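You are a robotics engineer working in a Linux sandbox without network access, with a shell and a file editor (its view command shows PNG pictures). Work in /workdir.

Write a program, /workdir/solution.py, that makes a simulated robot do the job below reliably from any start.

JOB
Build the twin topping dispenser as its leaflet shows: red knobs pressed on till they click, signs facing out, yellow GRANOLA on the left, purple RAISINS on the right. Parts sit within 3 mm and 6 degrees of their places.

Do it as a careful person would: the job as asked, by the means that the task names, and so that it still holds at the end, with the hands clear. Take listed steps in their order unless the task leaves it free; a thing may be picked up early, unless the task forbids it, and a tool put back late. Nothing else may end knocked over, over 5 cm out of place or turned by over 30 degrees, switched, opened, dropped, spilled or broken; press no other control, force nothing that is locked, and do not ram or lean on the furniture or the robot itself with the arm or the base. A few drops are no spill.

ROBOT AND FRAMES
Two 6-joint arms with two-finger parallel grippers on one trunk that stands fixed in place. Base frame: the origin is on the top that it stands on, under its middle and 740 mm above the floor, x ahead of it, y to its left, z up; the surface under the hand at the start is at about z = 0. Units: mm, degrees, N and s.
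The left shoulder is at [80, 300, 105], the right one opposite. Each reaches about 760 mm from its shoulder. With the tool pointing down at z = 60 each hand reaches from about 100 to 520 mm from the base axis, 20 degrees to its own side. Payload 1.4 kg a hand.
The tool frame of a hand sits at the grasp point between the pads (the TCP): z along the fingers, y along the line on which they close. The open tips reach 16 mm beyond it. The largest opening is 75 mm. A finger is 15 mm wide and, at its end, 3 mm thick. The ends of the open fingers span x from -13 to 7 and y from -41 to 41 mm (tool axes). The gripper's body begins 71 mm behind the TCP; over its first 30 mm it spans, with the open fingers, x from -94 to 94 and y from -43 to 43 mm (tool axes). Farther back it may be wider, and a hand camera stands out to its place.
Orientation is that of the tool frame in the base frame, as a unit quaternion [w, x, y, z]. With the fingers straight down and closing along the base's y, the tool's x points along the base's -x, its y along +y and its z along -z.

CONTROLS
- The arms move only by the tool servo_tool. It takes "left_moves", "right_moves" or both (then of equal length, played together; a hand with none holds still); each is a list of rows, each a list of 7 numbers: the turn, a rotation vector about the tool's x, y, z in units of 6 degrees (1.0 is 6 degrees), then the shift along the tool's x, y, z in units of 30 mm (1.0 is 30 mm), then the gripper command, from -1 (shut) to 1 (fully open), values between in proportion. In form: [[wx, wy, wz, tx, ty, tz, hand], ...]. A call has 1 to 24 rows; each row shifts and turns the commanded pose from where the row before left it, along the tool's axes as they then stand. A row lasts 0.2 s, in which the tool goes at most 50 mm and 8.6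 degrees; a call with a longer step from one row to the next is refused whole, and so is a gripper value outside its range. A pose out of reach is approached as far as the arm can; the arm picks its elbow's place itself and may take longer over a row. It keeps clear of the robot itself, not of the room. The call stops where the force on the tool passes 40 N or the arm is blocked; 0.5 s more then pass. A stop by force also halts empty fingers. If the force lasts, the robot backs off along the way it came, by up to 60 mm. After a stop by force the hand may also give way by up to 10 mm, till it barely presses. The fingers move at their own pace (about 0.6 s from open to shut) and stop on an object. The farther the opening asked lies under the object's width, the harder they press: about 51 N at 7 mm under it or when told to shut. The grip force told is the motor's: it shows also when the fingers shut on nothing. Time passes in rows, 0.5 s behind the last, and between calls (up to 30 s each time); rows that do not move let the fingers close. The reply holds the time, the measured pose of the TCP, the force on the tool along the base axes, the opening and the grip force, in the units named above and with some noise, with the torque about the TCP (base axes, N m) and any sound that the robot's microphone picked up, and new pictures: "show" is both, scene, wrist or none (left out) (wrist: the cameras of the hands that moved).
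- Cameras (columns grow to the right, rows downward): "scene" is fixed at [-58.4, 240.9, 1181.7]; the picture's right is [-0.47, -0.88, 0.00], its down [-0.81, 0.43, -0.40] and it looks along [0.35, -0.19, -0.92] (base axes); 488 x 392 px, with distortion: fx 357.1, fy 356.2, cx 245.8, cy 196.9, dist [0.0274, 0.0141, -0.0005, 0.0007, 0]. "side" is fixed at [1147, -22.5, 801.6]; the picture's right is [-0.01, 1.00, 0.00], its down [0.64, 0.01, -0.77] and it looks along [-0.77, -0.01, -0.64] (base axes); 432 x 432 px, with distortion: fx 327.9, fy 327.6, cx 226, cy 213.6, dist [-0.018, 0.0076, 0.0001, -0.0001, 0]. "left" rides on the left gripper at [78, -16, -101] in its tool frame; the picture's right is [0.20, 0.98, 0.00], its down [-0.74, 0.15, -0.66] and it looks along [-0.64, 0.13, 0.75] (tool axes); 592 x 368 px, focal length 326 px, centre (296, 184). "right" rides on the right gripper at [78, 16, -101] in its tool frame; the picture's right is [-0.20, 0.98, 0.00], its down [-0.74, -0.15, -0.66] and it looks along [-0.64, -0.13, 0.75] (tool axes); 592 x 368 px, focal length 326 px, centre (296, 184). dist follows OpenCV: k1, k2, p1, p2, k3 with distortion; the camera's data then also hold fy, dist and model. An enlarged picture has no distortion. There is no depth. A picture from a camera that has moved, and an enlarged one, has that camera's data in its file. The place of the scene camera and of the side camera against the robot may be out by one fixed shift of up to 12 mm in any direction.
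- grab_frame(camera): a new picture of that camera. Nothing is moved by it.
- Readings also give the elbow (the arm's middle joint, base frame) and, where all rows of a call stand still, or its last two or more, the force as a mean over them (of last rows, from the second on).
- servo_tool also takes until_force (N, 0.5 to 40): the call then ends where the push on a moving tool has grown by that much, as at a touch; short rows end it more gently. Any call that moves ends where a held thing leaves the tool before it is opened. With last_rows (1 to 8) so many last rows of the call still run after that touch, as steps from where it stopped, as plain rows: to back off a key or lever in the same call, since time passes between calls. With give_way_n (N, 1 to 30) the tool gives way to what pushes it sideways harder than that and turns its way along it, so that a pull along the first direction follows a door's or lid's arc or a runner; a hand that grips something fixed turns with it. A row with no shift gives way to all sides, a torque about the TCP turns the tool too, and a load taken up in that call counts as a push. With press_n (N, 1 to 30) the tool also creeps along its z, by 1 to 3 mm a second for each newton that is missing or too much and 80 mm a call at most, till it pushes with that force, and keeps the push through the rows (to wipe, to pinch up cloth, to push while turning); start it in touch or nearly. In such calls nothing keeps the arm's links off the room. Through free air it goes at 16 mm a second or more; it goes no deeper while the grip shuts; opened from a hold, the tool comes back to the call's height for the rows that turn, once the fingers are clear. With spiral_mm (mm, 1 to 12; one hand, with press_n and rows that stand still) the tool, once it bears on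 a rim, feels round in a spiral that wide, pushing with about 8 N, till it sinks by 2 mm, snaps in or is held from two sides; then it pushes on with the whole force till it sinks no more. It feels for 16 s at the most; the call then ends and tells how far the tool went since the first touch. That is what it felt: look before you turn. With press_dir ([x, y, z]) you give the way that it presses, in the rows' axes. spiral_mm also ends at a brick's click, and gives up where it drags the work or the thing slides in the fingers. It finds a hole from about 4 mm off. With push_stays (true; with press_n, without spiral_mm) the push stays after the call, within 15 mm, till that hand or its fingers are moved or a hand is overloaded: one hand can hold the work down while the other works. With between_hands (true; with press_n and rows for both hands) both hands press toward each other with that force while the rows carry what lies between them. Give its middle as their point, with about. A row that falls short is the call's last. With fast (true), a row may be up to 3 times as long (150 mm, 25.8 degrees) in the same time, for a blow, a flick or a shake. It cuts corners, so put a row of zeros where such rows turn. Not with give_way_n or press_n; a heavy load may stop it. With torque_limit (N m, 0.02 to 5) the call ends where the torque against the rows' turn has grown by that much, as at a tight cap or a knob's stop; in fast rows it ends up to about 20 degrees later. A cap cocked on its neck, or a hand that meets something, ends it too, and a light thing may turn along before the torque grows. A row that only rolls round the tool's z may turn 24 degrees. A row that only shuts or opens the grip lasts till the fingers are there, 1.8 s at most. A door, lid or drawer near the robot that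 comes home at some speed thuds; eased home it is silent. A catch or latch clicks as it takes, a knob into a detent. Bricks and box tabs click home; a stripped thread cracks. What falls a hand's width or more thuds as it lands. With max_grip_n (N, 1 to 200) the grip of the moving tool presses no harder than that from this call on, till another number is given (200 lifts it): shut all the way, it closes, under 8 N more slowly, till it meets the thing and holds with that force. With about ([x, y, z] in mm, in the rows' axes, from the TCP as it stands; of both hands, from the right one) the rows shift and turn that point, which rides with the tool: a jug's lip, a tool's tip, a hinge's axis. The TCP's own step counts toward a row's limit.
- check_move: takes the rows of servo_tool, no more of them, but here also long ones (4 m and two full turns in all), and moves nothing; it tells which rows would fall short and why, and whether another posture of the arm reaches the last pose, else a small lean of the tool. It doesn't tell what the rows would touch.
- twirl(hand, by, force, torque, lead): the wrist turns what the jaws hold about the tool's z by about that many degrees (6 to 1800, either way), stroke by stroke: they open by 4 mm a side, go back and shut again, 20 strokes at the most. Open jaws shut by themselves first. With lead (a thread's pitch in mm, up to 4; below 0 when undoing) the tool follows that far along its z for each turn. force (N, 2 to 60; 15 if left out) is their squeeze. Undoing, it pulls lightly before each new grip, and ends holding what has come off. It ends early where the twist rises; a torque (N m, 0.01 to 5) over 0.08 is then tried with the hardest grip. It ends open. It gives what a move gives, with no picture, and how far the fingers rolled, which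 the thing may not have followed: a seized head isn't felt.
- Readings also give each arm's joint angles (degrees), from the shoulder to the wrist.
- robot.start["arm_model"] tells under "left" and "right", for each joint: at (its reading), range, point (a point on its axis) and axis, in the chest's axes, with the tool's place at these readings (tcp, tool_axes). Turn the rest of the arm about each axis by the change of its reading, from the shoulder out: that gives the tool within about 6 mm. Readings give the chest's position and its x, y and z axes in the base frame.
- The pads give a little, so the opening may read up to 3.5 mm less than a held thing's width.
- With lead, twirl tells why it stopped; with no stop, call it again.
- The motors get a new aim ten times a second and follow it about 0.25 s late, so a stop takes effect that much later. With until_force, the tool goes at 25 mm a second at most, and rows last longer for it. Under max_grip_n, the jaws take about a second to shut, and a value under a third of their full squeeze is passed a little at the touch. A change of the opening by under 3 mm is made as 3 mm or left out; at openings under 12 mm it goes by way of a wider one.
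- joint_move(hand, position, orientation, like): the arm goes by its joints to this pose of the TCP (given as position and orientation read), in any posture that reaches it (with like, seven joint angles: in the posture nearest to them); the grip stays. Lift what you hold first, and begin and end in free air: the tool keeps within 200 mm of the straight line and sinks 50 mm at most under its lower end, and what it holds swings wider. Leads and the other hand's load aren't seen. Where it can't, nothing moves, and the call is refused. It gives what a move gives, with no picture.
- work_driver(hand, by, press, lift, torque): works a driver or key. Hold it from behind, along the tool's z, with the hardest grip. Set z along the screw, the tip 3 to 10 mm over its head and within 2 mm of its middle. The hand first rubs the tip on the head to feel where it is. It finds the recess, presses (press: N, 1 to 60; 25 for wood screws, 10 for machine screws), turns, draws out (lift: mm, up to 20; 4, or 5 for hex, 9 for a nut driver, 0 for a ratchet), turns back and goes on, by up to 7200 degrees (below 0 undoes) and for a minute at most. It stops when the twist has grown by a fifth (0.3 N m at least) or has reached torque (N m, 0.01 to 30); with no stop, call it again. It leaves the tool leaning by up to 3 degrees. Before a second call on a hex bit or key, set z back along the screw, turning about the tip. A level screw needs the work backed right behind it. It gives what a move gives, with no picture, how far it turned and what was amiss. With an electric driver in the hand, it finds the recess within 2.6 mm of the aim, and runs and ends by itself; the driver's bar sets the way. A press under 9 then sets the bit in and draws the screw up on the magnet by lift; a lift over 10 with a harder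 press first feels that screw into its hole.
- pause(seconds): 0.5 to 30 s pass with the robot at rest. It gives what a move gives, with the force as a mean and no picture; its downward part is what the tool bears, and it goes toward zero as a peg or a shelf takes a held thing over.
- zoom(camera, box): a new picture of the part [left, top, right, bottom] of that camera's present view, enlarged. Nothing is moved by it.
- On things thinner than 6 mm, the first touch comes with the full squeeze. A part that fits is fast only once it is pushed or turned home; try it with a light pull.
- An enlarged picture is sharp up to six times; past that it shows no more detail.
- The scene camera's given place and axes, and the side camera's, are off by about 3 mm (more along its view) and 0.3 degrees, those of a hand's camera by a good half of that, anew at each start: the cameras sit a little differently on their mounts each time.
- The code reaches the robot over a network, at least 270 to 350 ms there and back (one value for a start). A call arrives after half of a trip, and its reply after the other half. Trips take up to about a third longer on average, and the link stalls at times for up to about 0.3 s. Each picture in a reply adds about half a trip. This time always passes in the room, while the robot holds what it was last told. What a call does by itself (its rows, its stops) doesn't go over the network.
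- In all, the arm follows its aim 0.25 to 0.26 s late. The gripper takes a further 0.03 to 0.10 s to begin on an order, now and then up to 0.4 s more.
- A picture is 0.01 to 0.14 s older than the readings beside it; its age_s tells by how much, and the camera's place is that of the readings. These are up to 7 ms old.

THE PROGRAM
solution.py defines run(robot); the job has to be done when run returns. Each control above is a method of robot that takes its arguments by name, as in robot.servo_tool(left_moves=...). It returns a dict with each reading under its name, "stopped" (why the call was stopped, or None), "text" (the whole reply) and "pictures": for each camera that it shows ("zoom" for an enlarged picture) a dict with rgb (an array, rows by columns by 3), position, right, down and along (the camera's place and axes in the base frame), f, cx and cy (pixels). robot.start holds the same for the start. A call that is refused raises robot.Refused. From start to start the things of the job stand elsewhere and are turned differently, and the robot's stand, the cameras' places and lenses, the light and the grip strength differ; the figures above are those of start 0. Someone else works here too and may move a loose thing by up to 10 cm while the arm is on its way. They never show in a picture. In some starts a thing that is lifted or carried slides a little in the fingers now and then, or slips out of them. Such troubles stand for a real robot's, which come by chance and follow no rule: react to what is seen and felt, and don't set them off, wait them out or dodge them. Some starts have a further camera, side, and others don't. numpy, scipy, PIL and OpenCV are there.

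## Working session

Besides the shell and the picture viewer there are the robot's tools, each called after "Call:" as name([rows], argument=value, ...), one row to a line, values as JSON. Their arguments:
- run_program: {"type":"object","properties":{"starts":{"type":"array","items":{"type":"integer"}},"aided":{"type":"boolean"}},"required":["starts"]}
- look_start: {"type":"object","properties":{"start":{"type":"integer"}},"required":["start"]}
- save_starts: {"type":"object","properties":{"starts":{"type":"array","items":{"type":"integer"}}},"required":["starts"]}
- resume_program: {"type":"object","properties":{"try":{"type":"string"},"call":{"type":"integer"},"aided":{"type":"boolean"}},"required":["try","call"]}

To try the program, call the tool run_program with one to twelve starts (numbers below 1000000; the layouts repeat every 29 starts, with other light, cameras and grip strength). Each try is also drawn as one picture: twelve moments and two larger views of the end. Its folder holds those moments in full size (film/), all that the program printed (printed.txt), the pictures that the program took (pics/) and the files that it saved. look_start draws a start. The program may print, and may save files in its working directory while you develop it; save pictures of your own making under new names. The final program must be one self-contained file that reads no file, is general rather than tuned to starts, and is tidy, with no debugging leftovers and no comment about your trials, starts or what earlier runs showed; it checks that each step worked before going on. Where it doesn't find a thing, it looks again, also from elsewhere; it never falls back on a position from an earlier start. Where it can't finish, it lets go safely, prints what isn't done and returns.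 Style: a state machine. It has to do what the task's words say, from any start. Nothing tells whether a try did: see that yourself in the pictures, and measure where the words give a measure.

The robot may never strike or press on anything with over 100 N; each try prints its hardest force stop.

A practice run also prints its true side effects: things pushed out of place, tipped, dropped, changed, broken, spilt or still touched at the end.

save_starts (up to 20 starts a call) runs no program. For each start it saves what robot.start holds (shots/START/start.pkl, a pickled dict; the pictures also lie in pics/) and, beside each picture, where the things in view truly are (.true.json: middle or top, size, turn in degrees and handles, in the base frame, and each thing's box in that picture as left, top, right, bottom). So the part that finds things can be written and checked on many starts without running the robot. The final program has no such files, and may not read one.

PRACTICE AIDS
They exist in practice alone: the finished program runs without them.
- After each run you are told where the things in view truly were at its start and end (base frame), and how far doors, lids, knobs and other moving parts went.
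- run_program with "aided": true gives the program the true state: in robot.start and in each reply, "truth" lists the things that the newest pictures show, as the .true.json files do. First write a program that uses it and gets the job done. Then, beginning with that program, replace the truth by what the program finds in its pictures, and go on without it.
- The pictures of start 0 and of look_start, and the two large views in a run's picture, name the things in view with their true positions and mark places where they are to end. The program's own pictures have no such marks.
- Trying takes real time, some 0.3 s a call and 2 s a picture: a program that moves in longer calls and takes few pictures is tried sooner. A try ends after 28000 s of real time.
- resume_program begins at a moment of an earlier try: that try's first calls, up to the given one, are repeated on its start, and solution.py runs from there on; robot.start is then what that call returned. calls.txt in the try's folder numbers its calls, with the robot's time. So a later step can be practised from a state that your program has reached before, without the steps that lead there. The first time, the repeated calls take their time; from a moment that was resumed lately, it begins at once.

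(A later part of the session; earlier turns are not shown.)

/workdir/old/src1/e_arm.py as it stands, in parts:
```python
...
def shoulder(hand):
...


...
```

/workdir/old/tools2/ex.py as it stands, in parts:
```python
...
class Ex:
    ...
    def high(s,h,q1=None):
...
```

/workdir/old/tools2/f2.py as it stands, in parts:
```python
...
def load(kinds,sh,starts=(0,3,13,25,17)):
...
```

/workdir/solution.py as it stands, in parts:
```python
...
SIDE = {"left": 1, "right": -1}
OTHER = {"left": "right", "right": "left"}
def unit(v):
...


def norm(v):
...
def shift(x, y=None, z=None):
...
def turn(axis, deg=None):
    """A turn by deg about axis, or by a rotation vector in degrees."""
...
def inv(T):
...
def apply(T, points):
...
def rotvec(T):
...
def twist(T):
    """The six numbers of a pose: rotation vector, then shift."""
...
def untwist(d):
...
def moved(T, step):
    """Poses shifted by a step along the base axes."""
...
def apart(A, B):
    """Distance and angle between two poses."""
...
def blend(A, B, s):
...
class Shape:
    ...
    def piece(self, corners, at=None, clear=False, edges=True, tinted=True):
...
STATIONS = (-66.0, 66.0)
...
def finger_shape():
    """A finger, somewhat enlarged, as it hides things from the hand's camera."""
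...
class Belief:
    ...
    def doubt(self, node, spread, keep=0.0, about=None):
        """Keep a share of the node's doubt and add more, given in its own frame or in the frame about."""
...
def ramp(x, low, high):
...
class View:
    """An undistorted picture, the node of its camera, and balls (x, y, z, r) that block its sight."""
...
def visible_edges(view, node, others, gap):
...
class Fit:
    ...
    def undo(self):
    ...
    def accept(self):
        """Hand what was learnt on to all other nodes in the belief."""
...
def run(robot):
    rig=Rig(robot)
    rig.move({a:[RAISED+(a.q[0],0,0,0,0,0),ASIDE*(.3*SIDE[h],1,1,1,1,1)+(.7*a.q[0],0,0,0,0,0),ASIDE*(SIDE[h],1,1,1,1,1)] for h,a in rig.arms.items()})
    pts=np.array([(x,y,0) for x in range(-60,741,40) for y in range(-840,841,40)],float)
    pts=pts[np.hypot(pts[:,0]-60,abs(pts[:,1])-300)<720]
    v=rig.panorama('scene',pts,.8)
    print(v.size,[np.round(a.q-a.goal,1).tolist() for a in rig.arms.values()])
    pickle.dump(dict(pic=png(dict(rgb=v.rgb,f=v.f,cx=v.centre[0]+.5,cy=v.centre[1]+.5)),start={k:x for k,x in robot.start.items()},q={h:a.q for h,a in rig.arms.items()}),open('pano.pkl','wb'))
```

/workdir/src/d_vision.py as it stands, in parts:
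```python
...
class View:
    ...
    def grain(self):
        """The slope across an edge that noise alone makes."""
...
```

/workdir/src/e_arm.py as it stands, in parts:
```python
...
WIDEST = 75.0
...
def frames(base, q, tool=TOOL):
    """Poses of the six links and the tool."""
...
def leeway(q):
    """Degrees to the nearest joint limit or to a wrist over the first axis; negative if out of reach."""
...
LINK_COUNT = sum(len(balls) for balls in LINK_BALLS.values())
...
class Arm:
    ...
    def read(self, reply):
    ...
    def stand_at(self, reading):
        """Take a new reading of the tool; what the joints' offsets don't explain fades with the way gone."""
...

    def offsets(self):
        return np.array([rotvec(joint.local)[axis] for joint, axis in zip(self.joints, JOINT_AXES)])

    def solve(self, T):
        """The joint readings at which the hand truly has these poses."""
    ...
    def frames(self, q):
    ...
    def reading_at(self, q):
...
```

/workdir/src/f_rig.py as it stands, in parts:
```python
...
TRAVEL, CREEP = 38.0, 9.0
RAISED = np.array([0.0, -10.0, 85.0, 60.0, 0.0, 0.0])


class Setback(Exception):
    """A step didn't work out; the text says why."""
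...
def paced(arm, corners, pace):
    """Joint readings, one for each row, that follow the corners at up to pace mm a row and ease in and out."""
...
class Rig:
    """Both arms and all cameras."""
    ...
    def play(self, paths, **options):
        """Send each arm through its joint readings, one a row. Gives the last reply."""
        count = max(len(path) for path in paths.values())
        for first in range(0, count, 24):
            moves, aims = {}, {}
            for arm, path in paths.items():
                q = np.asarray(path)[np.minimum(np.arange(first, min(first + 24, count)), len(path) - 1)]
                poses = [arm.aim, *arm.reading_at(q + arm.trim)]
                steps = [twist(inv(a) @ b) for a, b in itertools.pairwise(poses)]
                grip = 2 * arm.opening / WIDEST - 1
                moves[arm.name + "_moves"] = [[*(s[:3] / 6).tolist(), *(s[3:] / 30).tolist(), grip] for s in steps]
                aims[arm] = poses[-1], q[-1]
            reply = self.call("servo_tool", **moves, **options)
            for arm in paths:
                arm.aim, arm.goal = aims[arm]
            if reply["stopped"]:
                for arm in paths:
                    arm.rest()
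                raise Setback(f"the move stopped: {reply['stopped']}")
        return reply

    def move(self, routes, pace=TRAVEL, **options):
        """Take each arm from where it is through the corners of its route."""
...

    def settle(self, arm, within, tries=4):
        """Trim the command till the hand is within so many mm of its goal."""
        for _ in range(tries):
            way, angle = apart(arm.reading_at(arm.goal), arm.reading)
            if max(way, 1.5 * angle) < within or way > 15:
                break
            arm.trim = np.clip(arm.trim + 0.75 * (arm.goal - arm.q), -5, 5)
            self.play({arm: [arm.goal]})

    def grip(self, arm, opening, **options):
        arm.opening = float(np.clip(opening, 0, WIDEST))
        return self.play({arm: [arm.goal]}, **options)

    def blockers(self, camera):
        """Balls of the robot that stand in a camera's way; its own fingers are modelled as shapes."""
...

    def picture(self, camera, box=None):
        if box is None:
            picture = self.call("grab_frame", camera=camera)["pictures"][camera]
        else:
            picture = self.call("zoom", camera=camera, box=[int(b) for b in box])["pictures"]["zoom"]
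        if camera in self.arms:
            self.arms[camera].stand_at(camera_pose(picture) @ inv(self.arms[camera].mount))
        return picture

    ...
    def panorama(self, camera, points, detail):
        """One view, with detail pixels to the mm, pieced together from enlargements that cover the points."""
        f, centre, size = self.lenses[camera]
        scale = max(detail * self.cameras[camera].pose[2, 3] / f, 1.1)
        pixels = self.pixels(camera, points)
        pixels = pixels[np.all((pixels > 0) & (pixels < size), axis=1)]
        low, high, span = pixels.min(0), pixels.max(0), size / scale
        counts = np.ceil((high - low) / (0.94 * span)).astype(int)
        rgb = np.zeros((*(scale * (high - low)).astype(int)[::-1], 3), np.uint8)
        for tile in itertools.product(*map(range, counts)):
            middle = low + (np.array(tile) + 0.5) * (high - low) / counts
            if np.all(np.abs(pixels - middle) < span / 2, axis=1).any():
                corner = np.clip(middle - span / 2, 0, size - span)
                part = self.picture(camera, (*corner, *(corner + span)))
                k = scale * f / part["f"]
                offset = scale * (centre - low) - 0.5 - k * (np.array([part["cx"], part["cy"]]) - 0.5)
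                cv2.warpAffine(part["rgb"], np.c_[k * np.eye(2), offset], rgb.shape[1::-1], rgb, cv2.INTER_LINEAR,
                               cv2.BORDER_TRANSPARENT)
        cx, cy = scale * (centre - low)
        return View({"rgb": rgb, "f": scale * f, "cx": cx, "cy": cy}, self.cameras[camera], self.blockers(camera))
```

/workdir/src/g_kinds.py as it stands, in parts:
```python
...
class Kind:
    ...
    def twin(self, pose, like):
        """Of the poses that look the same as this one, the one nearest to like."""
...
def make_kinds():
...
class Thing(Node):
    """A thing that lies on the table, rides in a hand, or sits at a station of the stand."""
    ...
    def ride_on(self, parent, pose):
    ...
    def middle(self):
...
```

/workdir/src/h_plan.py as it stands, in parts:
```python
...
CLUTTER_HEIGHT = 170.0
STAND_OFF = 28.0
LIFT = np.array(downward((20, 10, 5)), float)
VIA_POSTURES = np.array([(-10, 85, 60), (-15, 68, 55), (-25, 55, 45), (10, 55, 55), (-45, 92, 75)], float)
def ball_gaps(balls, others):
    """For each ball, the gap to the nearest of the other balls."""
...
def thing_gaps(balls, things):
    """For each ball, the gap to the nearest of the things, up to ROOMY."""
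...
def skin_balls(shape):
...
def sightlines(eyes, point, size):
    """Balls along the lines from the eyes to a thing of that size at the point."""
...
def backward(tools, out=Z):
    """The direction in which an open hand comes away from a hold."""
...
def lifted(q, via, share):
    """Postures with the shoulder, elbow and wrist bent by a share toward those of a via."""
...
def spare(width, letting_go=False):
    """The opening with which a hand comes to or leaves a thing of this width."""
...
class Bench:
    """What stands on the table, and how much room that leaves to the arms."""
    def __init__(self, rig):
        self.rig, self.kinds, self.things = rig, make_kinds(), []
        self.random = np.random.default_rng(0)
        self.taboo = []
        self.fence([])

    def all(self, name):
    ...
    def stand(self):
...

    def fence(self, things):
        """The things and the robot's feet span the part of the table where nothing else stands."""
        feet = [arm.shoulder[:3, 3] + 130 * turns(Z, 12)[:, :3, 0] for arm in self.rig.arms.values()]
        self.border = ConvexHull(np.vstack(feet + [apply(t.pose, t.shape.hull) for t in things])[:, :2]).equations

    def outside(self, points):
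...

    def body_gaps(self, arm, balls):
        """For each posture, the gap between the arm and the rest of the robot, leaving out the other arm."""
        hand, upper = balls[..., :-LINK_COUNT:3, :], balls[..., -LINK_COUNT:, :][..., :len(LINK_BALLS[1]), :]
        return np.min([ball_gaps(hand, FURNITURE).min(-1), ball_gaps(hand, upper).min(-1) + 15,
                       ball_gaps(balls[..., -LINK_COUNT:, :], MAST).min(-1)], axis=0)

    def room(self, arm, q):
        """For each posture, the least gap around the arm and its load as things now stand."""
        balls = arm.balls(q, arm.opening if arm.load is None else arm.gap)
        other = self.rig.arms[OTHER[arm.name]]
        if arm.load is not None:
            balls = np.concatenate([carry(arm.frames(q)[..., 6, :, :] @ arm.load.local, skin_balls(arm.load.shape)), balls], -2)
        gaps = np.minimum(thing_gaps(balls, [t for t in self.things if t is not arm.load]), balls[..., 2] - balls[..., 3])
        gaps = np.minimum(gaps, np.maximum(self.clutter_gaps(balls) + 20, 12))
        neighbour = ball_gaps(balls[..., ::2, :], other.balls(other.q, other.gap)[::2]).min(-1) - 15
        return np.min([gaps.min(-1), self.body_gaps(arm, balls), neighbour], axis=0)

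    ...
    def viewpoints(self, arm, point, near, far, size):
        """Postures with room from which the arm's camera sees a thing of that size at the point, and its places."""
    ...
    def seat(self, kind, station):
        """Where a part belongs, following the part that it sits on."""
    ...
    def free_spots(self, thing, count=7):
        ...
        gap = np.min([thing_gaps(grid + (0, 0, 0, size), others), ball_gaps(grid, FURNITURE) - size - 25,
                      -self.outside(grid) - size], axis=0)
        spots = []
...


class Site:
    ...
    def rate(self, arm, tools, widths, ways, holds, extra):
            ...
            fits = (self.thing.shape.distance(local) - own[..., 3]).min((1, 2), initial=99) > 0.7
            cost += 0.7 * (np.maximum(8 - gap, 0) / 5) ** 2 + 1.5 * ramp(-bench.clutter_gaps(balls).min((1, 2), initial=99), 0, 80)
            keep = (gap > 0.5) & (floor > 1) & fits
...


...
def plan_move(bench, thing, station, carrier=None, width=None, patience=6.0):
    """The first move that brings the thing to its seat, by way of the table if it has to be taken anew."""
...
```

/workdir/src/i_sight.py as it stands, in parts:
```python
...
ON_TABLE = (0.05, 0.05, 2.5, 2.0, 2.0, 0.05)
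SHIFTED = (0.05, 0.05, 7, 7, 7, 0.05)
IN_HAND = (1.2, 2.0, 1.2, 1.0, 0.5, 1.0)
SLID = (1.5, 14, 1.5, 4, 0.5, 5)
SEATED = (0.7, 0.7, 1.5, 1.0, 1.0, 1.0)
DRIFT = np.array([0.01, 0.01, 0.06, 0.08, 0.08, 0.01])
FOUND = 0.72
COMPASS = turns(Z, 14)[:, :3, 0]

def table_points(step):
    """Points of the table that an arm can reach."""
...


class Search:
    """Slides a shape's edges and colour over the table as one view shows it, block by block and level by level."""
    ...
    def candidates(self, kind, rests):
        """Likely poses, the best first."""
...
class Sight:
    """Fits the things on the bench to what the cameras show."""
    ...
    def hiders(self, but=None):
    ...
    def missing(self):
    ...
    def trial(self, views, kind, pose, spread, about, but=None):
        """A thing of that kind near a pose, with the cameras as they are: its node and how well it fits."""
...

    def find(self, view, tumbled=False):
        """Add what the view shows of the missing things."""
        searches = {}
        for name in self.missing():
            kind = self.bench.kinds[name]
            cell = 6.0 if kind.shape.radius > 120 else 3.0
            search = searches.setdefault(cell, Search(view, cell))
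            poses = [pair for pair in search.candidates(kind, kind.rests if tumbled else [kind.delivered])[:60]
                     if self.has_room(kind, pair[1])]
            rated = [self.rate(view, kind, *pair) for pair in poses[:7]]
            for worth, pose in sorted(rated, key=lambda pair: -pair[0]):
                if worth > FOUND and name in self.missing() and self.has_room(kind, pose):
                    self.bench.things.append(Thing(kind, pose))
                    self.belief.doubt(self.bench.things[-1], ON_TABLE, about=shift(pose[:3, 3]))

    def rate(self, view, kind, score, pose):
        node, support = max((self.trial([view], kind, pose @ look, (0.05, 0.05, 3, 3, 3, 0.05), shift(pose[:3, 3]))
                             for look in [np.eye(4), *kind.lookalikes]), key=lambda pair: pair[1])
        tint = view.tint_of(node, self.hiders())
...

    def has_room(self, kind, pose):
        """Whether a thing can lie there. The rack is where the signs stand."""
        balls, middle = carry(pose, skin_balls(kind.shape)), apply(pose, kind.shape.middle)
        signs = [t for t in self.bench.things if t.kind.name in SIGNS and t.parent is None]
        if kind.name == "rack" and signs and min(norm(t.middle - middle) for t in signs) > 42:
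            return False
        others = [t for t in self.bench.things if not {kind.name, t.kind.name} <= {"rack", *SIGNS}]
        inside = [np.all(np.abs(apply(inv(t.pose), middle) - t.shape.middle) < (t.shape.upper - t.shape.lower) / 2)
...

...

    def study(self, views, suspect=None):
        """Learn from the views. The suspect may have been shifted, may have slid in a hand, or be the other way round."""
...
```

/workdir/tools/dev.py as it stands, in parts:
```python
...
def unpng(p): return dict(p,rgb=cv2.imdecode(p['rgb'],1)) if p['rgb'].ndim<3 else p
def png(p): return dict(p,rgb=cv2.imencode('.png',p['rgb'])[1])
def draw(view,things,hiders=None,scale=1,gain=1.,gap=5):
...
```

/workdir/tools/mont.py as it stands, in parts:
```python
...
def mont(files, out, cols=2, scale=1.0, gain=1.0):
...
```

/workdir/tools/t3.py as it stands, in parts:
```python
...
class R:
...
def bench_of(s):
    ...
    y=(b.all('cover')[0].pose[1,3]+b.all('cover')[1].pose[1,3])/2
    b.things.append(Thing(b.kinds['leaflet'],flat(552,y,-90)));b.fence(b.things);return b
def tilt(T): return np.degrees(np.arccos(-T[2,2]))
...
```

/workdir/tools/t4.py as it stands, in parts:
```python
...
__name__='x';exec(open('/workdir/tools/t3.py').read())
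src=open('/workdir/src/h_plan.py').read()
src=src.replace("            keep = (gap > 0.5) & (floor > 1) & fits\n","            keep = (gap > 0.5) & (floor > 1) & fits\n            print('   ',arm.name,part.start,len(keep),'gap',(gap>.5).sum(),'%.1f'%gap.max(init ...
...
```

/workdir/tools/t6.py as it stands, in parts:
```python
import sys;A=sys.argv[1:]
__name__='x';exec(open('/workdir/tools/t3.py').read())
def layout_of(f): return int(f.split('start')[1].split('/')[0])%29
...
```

View /workdir/v/b.png

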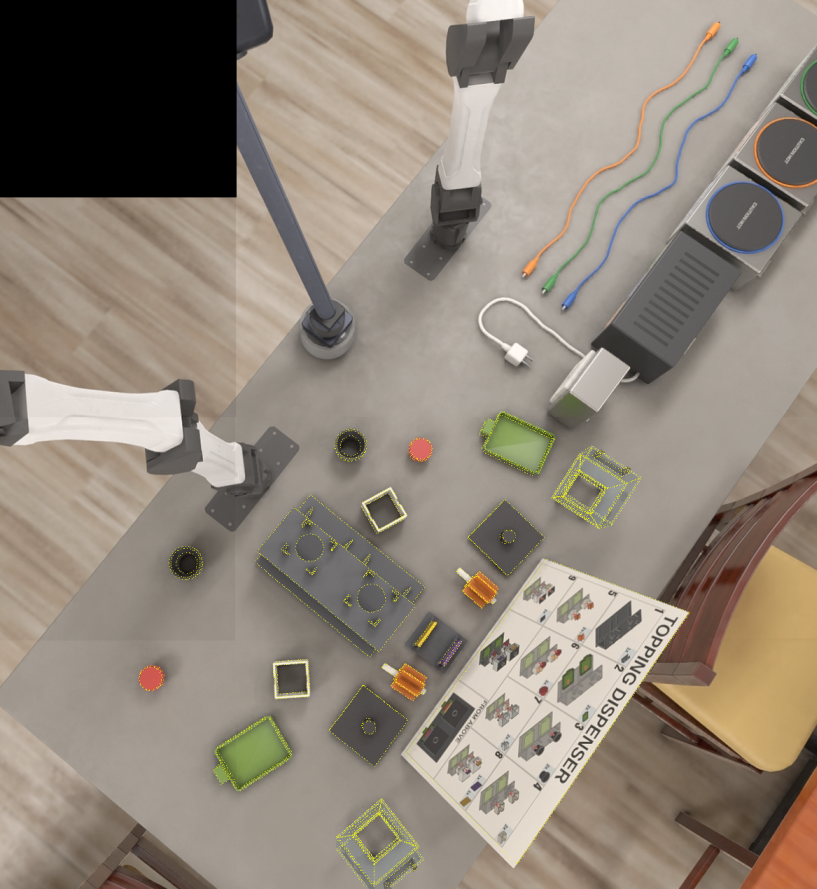

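```bash
cd /workdir && python - <<'E'
p='/workdir/src/f_rig.py';s=open(p).read()
old=s[s.index('                cv2.warpAffine(part'):s.index('        cx, cy = scale')]
new='''                piece = cv2.warpAffine(part["rgb"], np.c_[k * np.eye(2), offset], rgb.shape[1::-1], None, cv2.INTER_LINEAR)
                own = cv2.erode(np.uint8(piece.any(2)), np.ones((5, 5))) > 0
                both = own & filled
                gain = np.median((rgb[both] + 1.0) / (piece[both] + 1.0), axis=0) if both.sum() > 200 else 1.0
                rgb[own], filled = np.clip(piece[own] * gain, 0, 255), filled | own
        rgb[~filled] = np.median(rgb[filled][::9], axis=0)
'''
s=s.replace(old,new)
s=s.replace('''        for tile in itertools.product(*map(range, counts)):''','''        filled = np.zeros(rgb.shape[:2], bool)
        for tile in sorted(itertools.product(*map(range, counts)), key=lambda tile: norm(tile - (counts - 1) / 2)):''')
s=s.replace('''                poses = [arm.aim, *arm.reading_at(q + arm.trim)]
''','''                poses = moved(arm.reading_at(q), arm.trim[3:])
                poses[:, :3, :3] = turn(arm.trim[:3])[:3, :3] @ poses[:, :3, :3]
                poses = [arm.aim, *poses]
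''')
old=s[s.index('    def settle('):s.index('    def grip(')]
new='''    def line(self, arm, T, pace=CREEP, **options):
        """Take the hand straight to a pose."""
        start = arm.frames(arm.goal)[6]
        way, angle = apart(start, T)
        q = arm.solve(np.array([blend(start, T, s) for s in np.linspace(0, 1, int(way / 10 + angle / 3) + 2)[1:]]))
        if leeway(q).min() < -1:
            raise Setback(f"the {arm.name} arm doesn't reach")
        return self.move({arm: q}, pace, **options)

    def settle(self, arm, within, tries=3):
        """Trim the command till the hand is within so many mm of its goal."""
        for _ in range(tries):
            lag = arm.lag()
            if max(1.2 * norm(lag[:3]), norm(lag[3:])) < within:
                break
            arm.trim = np.clip(arm.trim + 0.75 * lag, -TRIM_LIMIT, TRIM_LIMIT)
            self.play({arm: [arm.goal]})

'''
s=s.replace(old,new)
s=s.replace('''RAISED = np.array([0.0, -10.0, 85.0, 60.0, 0.0, 0.0])
''','''TRIM_LIMIT = np.array([5, 5, 5, 18, 18, 22])
''')
s=s.replace('''    def picture(self''','''    def sees(self, camera, points):
        """The share of the points that lie in a camera's picture and clear of the robot."""
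        pixels, eye = self.pixels(camera, points), self.cameras[camera].pose[:3, 3]
        inside = np.all((pixels > 0) & (pixels < self.lenses[camera][2]), axis=1)
        balls, rays = self.blockers(camera), points - eye
        ahead = np.clip((balls[:, :3] - eye) @ rays.T / (rays ** 2).sum(1), 0, 1)
        miss = np.linalg.norm(eye + ahead[..., None] * rays - balls[:, None, :3], axis=2)
        return float((inside & (miss > balls[:, 3:]).all(0)).mean())

    def picture(self''')
open(p,'w').write(s)
p='/workdir/src/e_arm.py';s=open(p).read()
s=s.replace('''    def offsets(self):''','''    def lag(self):
        """The turn and shift, along the base axes, that the hand still lacks to its goal."""
        goal = self.reading_at(self.goal)
        return np.r_[rotvec(goal @ inv(self.reading)), goal[:3, 3] - self.reading[:3, 3]]

    def offsets(self):''')
open(p,'w').write(s)

p='/workdir/src/h_plan.py';s=open(p).read()
s=s.replace('''        self.taboo = []
        self.fence([])
''','''        self.taboo, self.chart = [], None
''')
old=s[s.index('    def fence('):s.index('    def body_gaps(')]
new='''    def map_clutter(self, view):
        """Whatever the view shows besides bare table, the things and the robot may be up to CLUTTER_HEIGHT high."""
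        known = np.uint8(view.sight < 9999)
        own = np.zeros_like(known)
        for thing in self.things:
            outline = view.project(apply(thing.pose, thing.shape.hull))[0]
            cv2.fillConvexPoly(own, cv2.convexHull(outline.round().astype(np.int32)), 1)
        own = cv2.dilate(own, np.ones((13, 13)))
        known = cv2.dilate(known, np.ones((21, 21))) | own
        levels = cv2.GaussianBlur(view.levels(), (0, 0), 1.0)
        slope = np.hypot(cv2.Sobel(levels, -1, 1, 0), cv2.Sobel(levels, -1, 0, 1)).max(2) / 8
        marks, _ = ndimage.label((slope > max(2.2, 7 * view.grain())) & (known == 0))
        busy = cv2.dilate(np.uint8((np.bincount(marks.ravel()) > 25)[marks] & (marks > 0)), np.ones((7, 7)))
        areas, _ = ndimage.label((busy | known) == 0)
        touching = np.bincount(areas[cv2.dilate(own, np.ones((5, 5))) > own], minlength=areas.max() + 1) > 20
        free = np.uint8(touching[areas] & (areas > 0)) | known
        self.chart = view.project, view.f, cv2.distanceTransform(np.pad(free[1:-1, 1:-1], 1), cv2.DIST_L2, 3)

    def clutter_gaps(self, balls):
        """For each ball, how far it is at least from things that aren't known."""
        aside = 130 - np.hypot(balls[..., 0] - 60, np.abs(balls[..., 1]) - 300)
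        if self.chart:
            project, f, distances = self.chart
            pixels, depth = project(balls[..., :3])
            u, v = np.moveaxis(np.clip(pixels, 0, np.array(distances.shape[::-1]) - 1).astype(int), -1, 0)
            aside = np.maximum(aside, distances[v, u] * depth / f)
        return np.maximum(aside, balls[..., 2] - CLUTTER_HEIGHT) - balls[..., 3]

'''
s=s.replace(old,new)
s=s.replace("np.maximum(self.clutter_gaps(balls) + 20, 12))","np.maximum(self.clutter_gaps(balls) + 15, 12))")
s=s.replace("-self.outside(grid) - size]","self.clutter_gaps(grid) - size - 10]")
s=s.replace("1.5 * ramp(-bench.clutter_gaps(balls).min((1, 2), initial=99), 0, 80)","4 * ramp(-bench.clutter_gaps(balls).min((1, 2), initial=99), -8, 30)")
open(p,'w').write(s)

p='/workdir/tools/t3.py';s=open(p).read()
s=s.replace("b.fence(b.things)","b.clutter_gaps=lambda balls:np.maximum(np.minimum(np.minimum(650-balls[...,0],balls[...,1]+760),max(t.middle[1] for t in b.things)+120-balls[...,1]),balls[...,2]-170)-balls[...,3]");open(p,'w').write(s)

p='/workdir/src/i_sight.py';s=open(p).read()
old=s[s.index('    def find(self'):s.index('    def rate(self')]
new='''    def find(self, view, tumbled=False):
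        """Add what the view shows of the missing things."""
        searches = {}
        for name in self.missing():
            kind = self.bench.kinds[name]
            if name == "rack":
                signs = [t for t in self.bench.things if t.kind.name in SIGNS and t.parent is None]
                poses = [(0.5, sign.pose @ shift(0, y, -4)) for sign in signs for y in (-26, 26)]
            else:
                cell = 6.0 if kind.shape.radius > 120 else 3.0
                poses = searches.setdefault(cell, Search(view, cell)).candidates(kind, kind.rests if tumbled else [kind.delivered])
            rated = [self.rate(view, kind, *pair) for pair in [p for p in poses[:60] if self.has_room(kind, p[1])][:7]]
            for worth, pose in sorted(rated, key=lambda pair: -pair[0]):
                if worth > FOUND * (0.8 if name == "hopper" else 1) and name in self.missing() and self.has_room(kind, pose):
                    self.bench.things.append(Thing(kind, pose))
                    self.belief.doubt(self.bench.things[-1], ON_TABLE, about=shift(pose[:3, 3]))

'''
s=s.replace(old,new)
old=s[s.index('        """Whether a thing can lie there.'):s.index('        others = [t for t in self.bench.things if not {')]
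s=s.replace(old,'''        balls, middle = carry(pose, skin_balls(kind.shape)), apply(pose, kind.shape.middle)
''')
old=s[s.index('    def study(self'):]
new='''    def doubts(self, thing):
        """The frame in which a thing may have moved, by how much it usually has, and by how much at worst."""
        if thing.parent is None:
            return shift(thing.pose[:3, 3]), ON_TABLE, SHIFTED
        if thing.station is None:
            return thing.parent.pose @ shift(PAD), IN_HAND, SLID
        return shift(thing.middle), SEATED, ASKEW

    def unsettle(self, thing):
        about, usual, _ = self.doubts(thing)
        self.belief.doubt(thing, usual, about=about)

    def study(self, views, suspect=None):
        """Fit all things to the views. The suspect may have been shifted, or be the other way round."""
        for thing in self.bench.things:
            about, usual, _ = self.doubts(thing)
            self.belief.doubt(thing, np.multiply(usual, 0.2 if usual is IN_HAND else 0.04), 1.0, about)
        fit = self.fit(views)
        if suspect is not None:
            about, _, worst = self.doubts(suspect)
            looks = [np.eye(4)] + (suspect.kind.lookalikes if suspect.parent is None else [])
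            node, support = max((self.trial(views, suspect.kind, suspect.pose @ look, worst, about, suspect) for look in looks),
                                key=lambda pair: pair[1])
            way, angle = apart(node.pose, suspect.pose)
            if support > 1.06 * fit.support[suspect] + 0.01 and (way > 1.5 or angle > 2):
                change = inv(suspect.pose) @ node.pose
                fit.undo()
                suspect.local = suspect.local @ change
                self.unsettle(suspect)
                fit = self.fit(views)
        return fit

    def look(self, thing, arm, afar=False):
        """Look at a thing with an arm's camera and, if wanted or needed, with the others that see it."""
        views = [self.rig.view(arm.name)]
        points = apply(thing.pose, thing.shape.skin)
        if afar or len(visible_edges(views[0], thing, self.hiders(), 7)) < 25:
            frame = np.vstack([points, thing.middle + 48 * np.vstack([np.eye(3), -np.eye(3)])])
            shares = {c: self.rig.sees(c, points) for c in self.rig.cameras if c != arm.name}
            views += [self.rig.view(c, frame) for c in sorted(shares, key=lambda c: -shares[c])[:2] if shares[c] > 0.3]
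        fit = self.study([view for view in views if view], thing)
        lost = [t for t in self.bench.things if fit.seen[t] > (15 if t is thing else 60) and fit.support[t] < PRESENT]
        if lost:
            fit.undo()
            raise Lost(lost[0] if thing not in lost else thing)
        fit.accept()
        return fit
'''
s=s.replace(old,new)
s=s.replace('DRIFT = np.array([0.01, 0.01, 0.06, 0.08, 0.08, 0.01])\n','ASKEW = (4, 4, 4, 2, 2, 6)\n')
s=s.replace('FOUND = 0.72','FOUND, PRESENT = 0.72, 0.17')
s=s.replace('''def table_points''','''class Lost(Setback):
    def __init__(self, thing):
        super().__init__(f"the {thing.kind.name} isn't where it was")
        self.thing = thing


def table_points''')
open(p,'w').write(s)
E
cat > src/j_job.py <<'E'


# ---------------------------------------------------------------- the job

ASIDE = np.array([135.0, 12, 35, 10, 0, 0])
HOME = np.array([60.0, -15, 68, 55, 0, 0])


def outward(arm, q):
    return q * (SIDE[arm.name], 1, 1, 1, 1, 1)


class Job:
    """The state machine: each state does one step, checks it and gives the state that comes next."""

    def __init__(self, robot):
        self.rig = Rig(robot)
        self.bench = Bench(self.rig)
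        self.sight = Sight(self.bench)
        self.arms = list(self.rig.arms.values())
        self.state, self.move, self.station = self.wake, None, None
        self.calibrated, self.setbacks = False, 0

    def step(self):
        try:
            self.state = self.state()
        except Setback as setback:
            print(f"{self.state.__name__}: {setback}")
            self.trouble, self.state = setback, self.recover

    # -------- ways of moving

    def other(self, arm):
        return self.rig.arms[OTHER[arm.name]]

    def make_way(self, arm, postures):
        """Send the other arm home if it stands where this one has to go."""
        other = self.other(arm)
        balls = arm.balls(np.array(postures), WIDEST).reshape(-1, 4)
        for retreat in (HOME, ASIDE):
            if ball_gaps(balls, other.balls(other.q, other.gap)).min() < 55:
                self.travel(other, outward(other, retreat))

    def route(self, arm, goal):
        try:
            return self.bench.route(arm, goal)
        except Setback:
            other = self.other(arm)
            self.rig.move({other: self.bench.route(other, outward(other, HOME))})
            return self.bench.route(arm, goal)

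    def travel(self, arm, goal):
        self.rig.move({arm: self.route(arm, goal)})

    def posture(self, arm, tool):
        q = arm.solve(tool)
        if leeway(q) < 0:
            raise Setback(f"the {arm.name} arm doesn't reach")
        return q

    def arrive(self, arm, tool, check):
        """Travel to a pose, stopping a hand's width short of it to check that nothing has moved."""
        path = np.vstack([arm.goal, paced(arm, [arm.goal, *self.route(arm, self.posture(arm, tool))], 10)])
        left = np.linalg.norm(arm.frames(path)[:, 6, :3, 3] - tool[:3, 3], axis=1)
        stop = max(np.flatnonzero(left > 70), default=0)
        if stop:
            self.rig.move({arm: path[1:stop + 1]})
            self.rig.settle(arm, 3, 1)
        before = {t: t.pose for t in self.bench.things if t is not arm.load}
        check()
        if any(apart(pose, t.pose)[0] > 8 or apart(pose, t.pose)[1] > 10 for t, pose in before.items()):
            return False
        self.rig.move({arm: path[stop + 1:]}, 18)
        return True

    def watch(self, arm, postures, point, size):
        """Let the other arm look at a point from across this arm's own line of sight."""
        other = self.other(arm)
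        busy = arm.balls(np.array(postures), arm.gap)
        own_eye = (arm.frames(postures[-1])[6] @ arm.camera.local)[:3, 3]
        q, eyes = self.bench.viewpoints(other, point, 260, 720, size)
        if self.rig.sees(other.name, point + 30 * np.vstack([np.eye(3), -np.eye(3)])) > 0.9 \
                and thing_gaps(sightlines(other.camera.pose[None, :3, 3], point, size), self.bench.things).min() > 0:
            q, eyes = np.vstack([q, other.goal]), np.vstack([eyes, other.camera.pose[:3, 3]])
        if len(q):
            balls = other.balls(q, other.gap)
            apart_by = ball_gaps(balls[:, ::3], busy.reshape(-1, 4)[::3]).min(1)
            hidden = ball_gaps(sightlines(eyes, point, 10), busy[-1]).min(1) < 0
            lines = unit(eyes - point)
            cost = 2.5 * (lines @ unit(own_eye - point)) ** 2 + 1.5 * np.abs(lines[:, 2] - 0.35) + 3 * hidden \
                + np.linalg.norm(eyes - point, axis=1) / 700 + np.minimum(np.linalg.norm(q - other.goal, axis=1) / 40, 0.8) \
                + np.linalg.norm(q - other.goal, axis=1) / 300 + np.maximum(200 - SIDE[other.name] * balls[:, 0, 1], 0) / 200
            cost[apart_by < 90] = np.inf
            if np.isfinite(cost.min()) and norm(q[cost.argmin()] - other.goal) > 0.1:
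                self.travel(other, q[cost.argmin()])
        self.make_way(arm, postures)

    # -------- finding the parts

    def wake(self):
        self.rig.move({arm: [lifted(arm.q, VIA_POSTURES[0], 1), outward(arm, HOME), outward(arm, ASIDE)] for arm in self.arms})
        return self.survey

    def survey(self):
        for arm in self.arms:
            if norm(arm.goal - outward(arm, ASIDE)) > 1:
                self.travel(arm, outward(arm, ASIDE))
        points = table_points(40)
        view = self.rig.panorama("scene", np.vstack([points, points[points[:, 0] > 500] + 260 * Z]), 0.8)
        if self.bench.things:
            fit = self.sight.study([view])
            fit.undo()
            self.bench.things = [t for t in self.bench.things if t.parent or fit.seen[t] < 12 or fit.support[t] > 0.3]
        self.sight.find(view)
        self.sight.study([view]).accept()
        self.bench.map_clutter(view)
        if self.sight.missing():
            print("missing", self.sight.missing())
        return self.choose if self.calibrated else self.calibrate

    def calibrate(self):
        """Each arm learns where its hand truly is by looking at the things from postures that differ widely."""
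        for arm in self.arms:
            near = sorted(self.bench.things, key=lambda t: norm(t.middle - arm.shoulder[:3, 3] - 250 * X))[:8]
            point, done = np.mean([t.middle for t in near], axis=0), []
            postures, eyes = self.bench.viewpoints(arm, point, 300, 520, 100)
            postures = postures[arm.balls(postures, WIDEST)[:, :-LINK_COUNT, 2].min(1) > 190]
            for _ in range(8):
                spread = [np.linalg.norm(postures - q, axis=1) for q in done] or [-np.linalg.norm(postures - lifted(postures, VIA_POSTURES[0], 1) * (1, 1, 1, 1, 0, 0), axis=1)]
                best = np.argmax(np.min(spread, axis=0))
                self.travel(arm, postures[best])
                fit = self.sight.study([self.rig.view(arm.name)])
                if sum(fit.support[t] * fit.seen[t] for t in fit.things) > 0.3 * sum(fit.seen.values()) + 20:
                    fit.accept()
                    done.append(postures[best])
                else:
                    fit.undo()
                postures = np.delete(postures, best, 0)
                if len(done) == 4:
                    break
            self.travel(arm, outward(arm, HOME))
        self.calibrated = True
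        return self.choose

    # -------- bringing a part

    def open_seats(self):
        """The kinds and stations of the first step that isn't done."""
        for step in STEPS:
            seats = [(name, k) for k, name in enumerate(step) if not any(t.station == k for t in self.bench.all(name))]
            if seats:
                return seats
        return []

    def choose(self):
        seats = self.open_seats()
        if not seats:
            return self.finish
        moves = {(thing, station): plan_move(self.bench, thing, station)
                 for name, station in seats for thing in self.bench.all(name) if thing.station is None}
        if not moves:
            raise Setback(f"no {seats[0][0]} is to be seen")

        def total(pair):
            later = [m.cost for (t, s), m in moves.items() if t is not pair[0] and s != pair[1]]
            return min(moves[pair].cost, 999) + 0.99 * min(later + [99]) - 0.5 * pair[0].relays * (len(moves) > 1)

        thing, self.station = min(moves, key=total)
        self.move = moves[thing, self.station]
        if not np.isfinite(self.move.cost):
            raise Setback(f"no hand can bring the {thing.kind.name}")
        return self.approach

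    def approach(self):
        arm, thing = self.move.arm, self.move.thing
        tool = thing.pose @ self.move.hold
        self.make_way(arm, [self.posture(arm, tool)])
        arm.opening = float(spare(self.move.width))
        if not self.arrive(arm, moved(tool, STAND_OFF * backward(tool)), lambda: self.sight.look(thing, arm)):
            return self.choose
        self.rig.settle(arm, 2, 1)
        self.sight.look(thing, arm)
        way, angle = apart(tool, thing.pose @ self.move.hold)
        return self.grasp if way < 10 and angle < 10 else self.choose

    def grasp(self):
        arm, thing, hold = self.move.arm, self.move.thing, self.move.hold
        tool = thing.pose @ hold
        self.rig.line(arm, moved(tool, 16 * backward(tool)))
        self.rig.line(arm, tool)
        if norm(arm.lag()[3:]) > 6:
            raise Setback("the fingers met something")
        self.rig.settle(arm, 1.0, 2)
        self.rig.grip(arm, 0, max_grip_n=thing.kind.grip)
        miss = twist(shift(-PAD) @ inv(arm.hand.pose) @ thing.pose @ hold @ shift(PAD)) * (0, 1, 0, 1, 0, 1)
        if abs(arm.gap + 1.5 - self.move.width) > 4:
            raise Setback(f"the fingers shut to {arm.gap} mm")
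        arm.load = thing
        thing.ride_on(arm.hand, arm.hand.pose @ shift(PAD) @ untwist(miss) @ shift(-PAD) @ inv(hold))
        self.sight.unsettle(thing)
        self.rig.line(arm, moved(tool, LIFT[0, 0]))
        self.sight.look(thing, arm)
        return self.carry

    def place(self, offset):
        """Where the carried part is to be at an offset of its way."""
        site = self.move.target
        if site.station is None:
            return moved(site.pose @ self.move.twin, offset)
        return moved(self.bench.seat(site.thing.kind, site.station) @ self.move.twin, self.bench.stand.pose[:3, :3] @ offset)

    def tool_at(self, offset):
        return self.place(offset) @ inv(self.move.thing.local)

    def carry(self):
        arm, thing = self.move.arm, self.move.thing
        self.move = plan_move(self.bench, thing, self.station, arm, self.move.width, self.move.cost + 3)
        if not np.isfinite(self.move.cost):
            raise Setback(f"the {thing.kind.name} can't be put down")
        postures, seated = [self.posture(arm, self.tool_at(offset)) for offset in self.move.way[:-2]], self.move.target.station is not None
        if seated:
            self.watch(arm, postures, self.place(self.move.way[-3])[:3, 3], 0.8 * thing.shape.radius + 25)
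        else:
            self.make_way(arm, postures)
        if not self.arrive(arm, self.tool_at(self.move.way[0]), lambda: self.sight.look(thing, arm)):
            return self.carry
        return self.line_up if seated else self.set_down

    def let_go(self, parent, pose):
        arm, thing, out = self.move.arm, self.move.thing, self.move.target.out
        self.rig.grip(arm, spare(self.move.width, True))
        arm.load, thing.station = None, self.move.target.station
        thing.ride_on(parent, pose)
        self.sight.unsettle(thing)
        tool = arm.frames(arm.goal)[6]
        self.rig.line(arm, moved(tool, STAND_OFF * backward(tool, out)))

    def set_down(self):
        arm, thing = self.move.arm, self.move.thing
        self.rig.settle(arm, 1.5, 2)
        self.sight.look(thing, arm)
        self.rig.line(arm, self.tool_at(np.zeros(3)))
        self.rig.settle(arm, 1.0, 1)
        pose = self.place(np.zeros(3))
        thing.relays += 1
        self.let_go(None, moved(pose, (thing.pose - pose)[:3, 3] * (1, 1, 0)))
        self.sight.look(thing, arm)
        return self.choose

    # -------- putting it in

    def miss(self, offset):
        """How far the carried part is from its way, across it and along it, and how far it is turned."""
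        thing, place, out = self.move.thing, self.place(offset), self.move.target.out
        error = thing.pose[:3, 3] - place[:3, 3]
        return norm(error - (error @ out) * out), error @ out, apart(thing.pose, place)[1]

    def line_up(self):
        arm, thing, way = self.move.arm, self.move.thing, self.move.way
        for k, offset in enumerate(way[:-2]):
            within = 0.55 if k == len(way) - 3 else 2.5
            for attempt in range(5):
                self.rig.line(arm, self.tool_at(offset))
                self.rig.settle(arm, max(within, 0.7), 2)
                self.sight.look(thing, arm, afar=True)
                across, along, angle = self.miss(offset)
                if across < within + 0.1 * attempt and abs(along) < 2.5 and angle < 0.6 + within:
                    break
        return self.insert

    def insert(self):
        arm, way = self.move.arm, self.move.way
        for offset in way[-2:]:
            self.rig.line(arm, self.tool_at(offset), 6)
            if self.miss(offset)[1] > 3:
                self.rig.line(arm, self.tool_at(way[-3]))
                self.setbacks += 1
                if self.setbacks > 5:
                    raise Setback("it doesn't go in")
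                return self.line_up
        self.rig.settle(arm, 1.0, 1)
        return self.release

    def release(self):
        arm, thing = self.move.arm, self.move.thing
        self.let_go(self.bench.stand, self.place(np.zeros(3)))
        self.sight.look(thing, arm, afar=True)
        way, angle = apart(thing.pose, self.place(np.zeros(3)))
        print(f"{thing.kind.name} {self.station}: {way:.1f} mm, {angle:.1f} degrees")
        self.setbacks = 0
        return self.choose

    def recover(self):
        return None

    def finish(self):
        for arm in self.arms:
            self.travel(arm, outward(arm, HOME))
        return None


def run(robot):
    job = Job(robot)
    while job.state:
        job.step()
E
cat > tools/harness.py <<'E'

# ---- development harness: logging, overlays, state pickles, resume
import io,os,sys,traceback
_LOG=open('log.txt','w',buffering=1);_T=[0.,0]
def log(*a): _LOG.write('%6.1f c%d '%tuple(_T)+' '.join(x if isinstance(x,str) else np.array2string(np.asarray(x,float),precision=1,suppress_small=True,floatmode='fixed') for x in a)+'\n')
_print=print
def print(*a): log('PRINT',' '.join(map(str,a)))
_call=Rig.call
def _call2(s,control,**k):
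    r=_call(s,control,**k);_T[0]=r.get('t',_T[0]);_T[1]+=1
    if r.get('stopped'): log('STOP',r['stopped'])
    for w in('thud','click','crack','slid','slip'):
        for l in r['text'].split('\n'):
            if w in l and not l.startswith('stopped'): log('HEARD',l[:200]);break
    if control=='servo_tool':
        for h,a in s.arms.items():
            if h+'_moves' in k: _last[h]=len(k[h+'_moves'])
    return r
_last={};Rig.call=_call2
_play=Rig.play
def _play2(s,paths,**k):
    r=_play(s,paths,**k)
    for a,p in paths.items(): log('   mv',a.name[0],'n%d'%len(p),'lag',a.lag(),'F',a.force,'gap %.1f'%a.gap)
    return r
Rig.play=_play2
_study=Sight.study;_n=[0]
def _study2(s,views,suspect=None):
    t0=time.process_time();L=suspect.local if suspect else None
    fit=_study(s,views,suspect);_n[0]+=1
    names={id(c):n for n,c in s.rig.cameras.items()}
    log('  look%d'%_n[0],'+'.join(names[id(v.camera)][:2] for v in views),'%.1fs'%(time.process_time()-t0),*(['d',twist(inv(L)@suspect.local)] if suspect else []),' '.join('%s%s %d/%.2f'%('*'*(t is suspect),t.kind.name[:3],fit.seen[t],fit.support[t]) for t in fit.things if fit.seen[t]>25 or t is suspect))
    ims=[draw(v,s.bench.things,s.hiders(),gain=1.3,gap=6) for v in views];h=max(i.shape[0] for i in ims)
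    cv2.imwrite('look%03d.jpg'%_n[0],np.hstack([np.pad(i,((0,h-i.shape[0]),(0,0),(0,0))) for i in ims]),[1,88])
    return fit
Sight.study=_study2
_pan=Rig.panorama
def _pan2(s,*a):
    v=_pan(s,*a)
    if not os.path.exists('pano.pkl') and _T[1]<30: pickle.dump(dict(pic=png(dict(rgb=v.rgb,f=v.f,cx=v.centre[0]+.5,cy=v.centre[1]+.5)),start=dict(s.robot.start),q={h:a.q for h,a in s.arms.items()}),open('pano.pkl','wb'))
    return v
Rig.panorama=_pan2
_miss=Job.miss
def _miss2(s,o):
    m=_miss(s,o);log('  miss',o,m);return m
Job.miss=_miss2
def save_job(job,path):
    class P(pickle.Pickler):
        def persistent_id(s,o):
            if o is job.rig.robot: return 'robot'
            if isinstance(o,Kind): return 'K'+o.name
            if isinstance(o,Shape): return 'S'+next((n for n,k in job.bench.kinds.items() if k.shape is o),'')
            if isinstance(o,type) and o.__name__ in globals() and globals()[o.__name__] is o: return 'C'+o.__name__
            if o is job.bench.chart and o is not None:
                if _chart[0] is not o:
                    _chart[:]=o,os.path.abspath('chart%d.npz'%_T[1]);v=o[0].__self__;np.savez_compressed(_chart[1],d=o[2].astype(np.uint16),f=v.f,c=v.centre)
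                return 'H'+_chart[1]
    old=job.state;job.state=old.__name__ if old else None;tr=job.__dict__.pop('trouble',None)
    with open(path,'wb') as f: P(f).dump(job.__dict__ and (job,_T[1]))
    job.state=old;job.trouble=tr
_chart=[None,None]
def load_job(robot,path):
    K=make_kinds();F=finger_shape();ch=[]
    class U(pickle.Unpickler):
        def persistent_load(s,i):
            if i=='robot': return robot
            if i[0]=='H': ch.append(i[1:]);return None
            return K[i[1:]] if i[0]=='K' else globals()[i[1:]] if i[0]=='C' else K[i[1:]].shape if i[1:] else F
    job,n=U(open(path,'rb')).load();job.state=getattr(job,job.state) if job.state else None;_T[1]=n
    if ch:
        z=np.load(ch[0]);v=View(dict(rgb=np.zeros((8,8,3),np.uint8),f=float(z['f']),cx=z['c'][0]+.5,cy=z['c'][1]+.5),job.rig.cameras['scene']);job.bench.chart=(v.project,v.f,z['d'].astype(np.float32));_chart[:]=job.bench.chart,ch[0]
    return job
def _reduce(self,protocol): return _new,(type(self),),self.__dict__
def _new(c): return c.__new__(c)
def report(job):
    b=job.bench
    if not b.all('stand'): return
    for t in b.things:
        if t.station is not None:
            N=b.stand.pose@shift(STATIONS[t.station],0,0)@t.kind.seat;P=t.kind.twin(t.pose,N)
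            log('END',t.kind.name,str(t.station),(P[:3,3]-N[:3,3])@b.stand.pose[:3,:3],'%.1f'%apart(P,N)[1])
def run(robot):
    conf=eval(open('/workdir/tools/conf.txt').read())
    resume=conf.get('resume') if robot.start['t']>0 else None
    job=load_job(robot,resume) if resume else Job(robot)
    try:
        if resume and 'experiment' in globals(): return experiment(job)
        while job.state:
            m=job.move;name=job.state.__name__
            log('==',name,*([m.thing.kind.name,m.arm.name,'st %s'%job.station,'relay' if m.target.station is None else '','cost %.1f w %.0f'%(m.cost,m.width),m.way[0],m.way[-1]] if m and name not in('choose','survey','finish') else []),'cpu %.0f'%time.process_time())
            if name in('choose','line_up','carry','release','press','insert'): save_job(job,'job%d.pkl'%_T[1])
            if name=='choose' and job.open_seats() and job.open_seats()[0][0]==conf.get('stop'): break
            job.step()
    except Exception:
        log('CRASH',traceback.format_exc());_print(traceback.format_exc()[-600:])
    save_job(job,'job_end.pkl');report(job)
    _print('placed',sum(t.station is not None for t in job.bench.things),'cpu %.0f'%time.process_time(),'calls',_T[1])
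E
cat > tools/mk.sh <<'E'
#!/bin/bash
# dev build: tools/mk.sh "conf dict" [experiment.py]
cd /workdir; echo "${1:-{\}}" > tools/conf.txt; cat src/[a-y]_*.py tools/dev.py tools/harness.py $2 > solution.py; python -m py_compile solution.py
E
chmod +x tools/mk.sh; tools/mk.sh "dict(stop='knob')"; cat > tools/t7.py <<'E'
import sys;A=sys.argv[1:]
__name__='x';exec(open('/workdir/tools/t3.py').read())
ims=[]
for f in A:
    d=pickle.load(open(f,'rb'));r=R();r.start=d['start'];rig=Rig(r)
    for h,a in rig.arms.items(): a.stand_at(a.reading_at(d['q'][h]))
    b=Bench(rig);S=Sight(b);v=View(unpng(d['pic']),rig.cameras['scene'],rig.blockers('scene'));S.find(v);S.study([v]).accept();b.map_clutter(v)
    print(S.missing(),v.grain());im=v.rgb[...,::-1].copy();im[b.chart[2]==0,2]=255;ims.append(cv2.resize(im,None,fx=.4,fy=.4,interpolation=cv2.INTER_AREA))
mont(ims,'v/a.png',3)
E
python tools/t7.py runs/011*/pano.pkl
```

```text
[] 0.3652540445327759
[] 0.155732199549675
```

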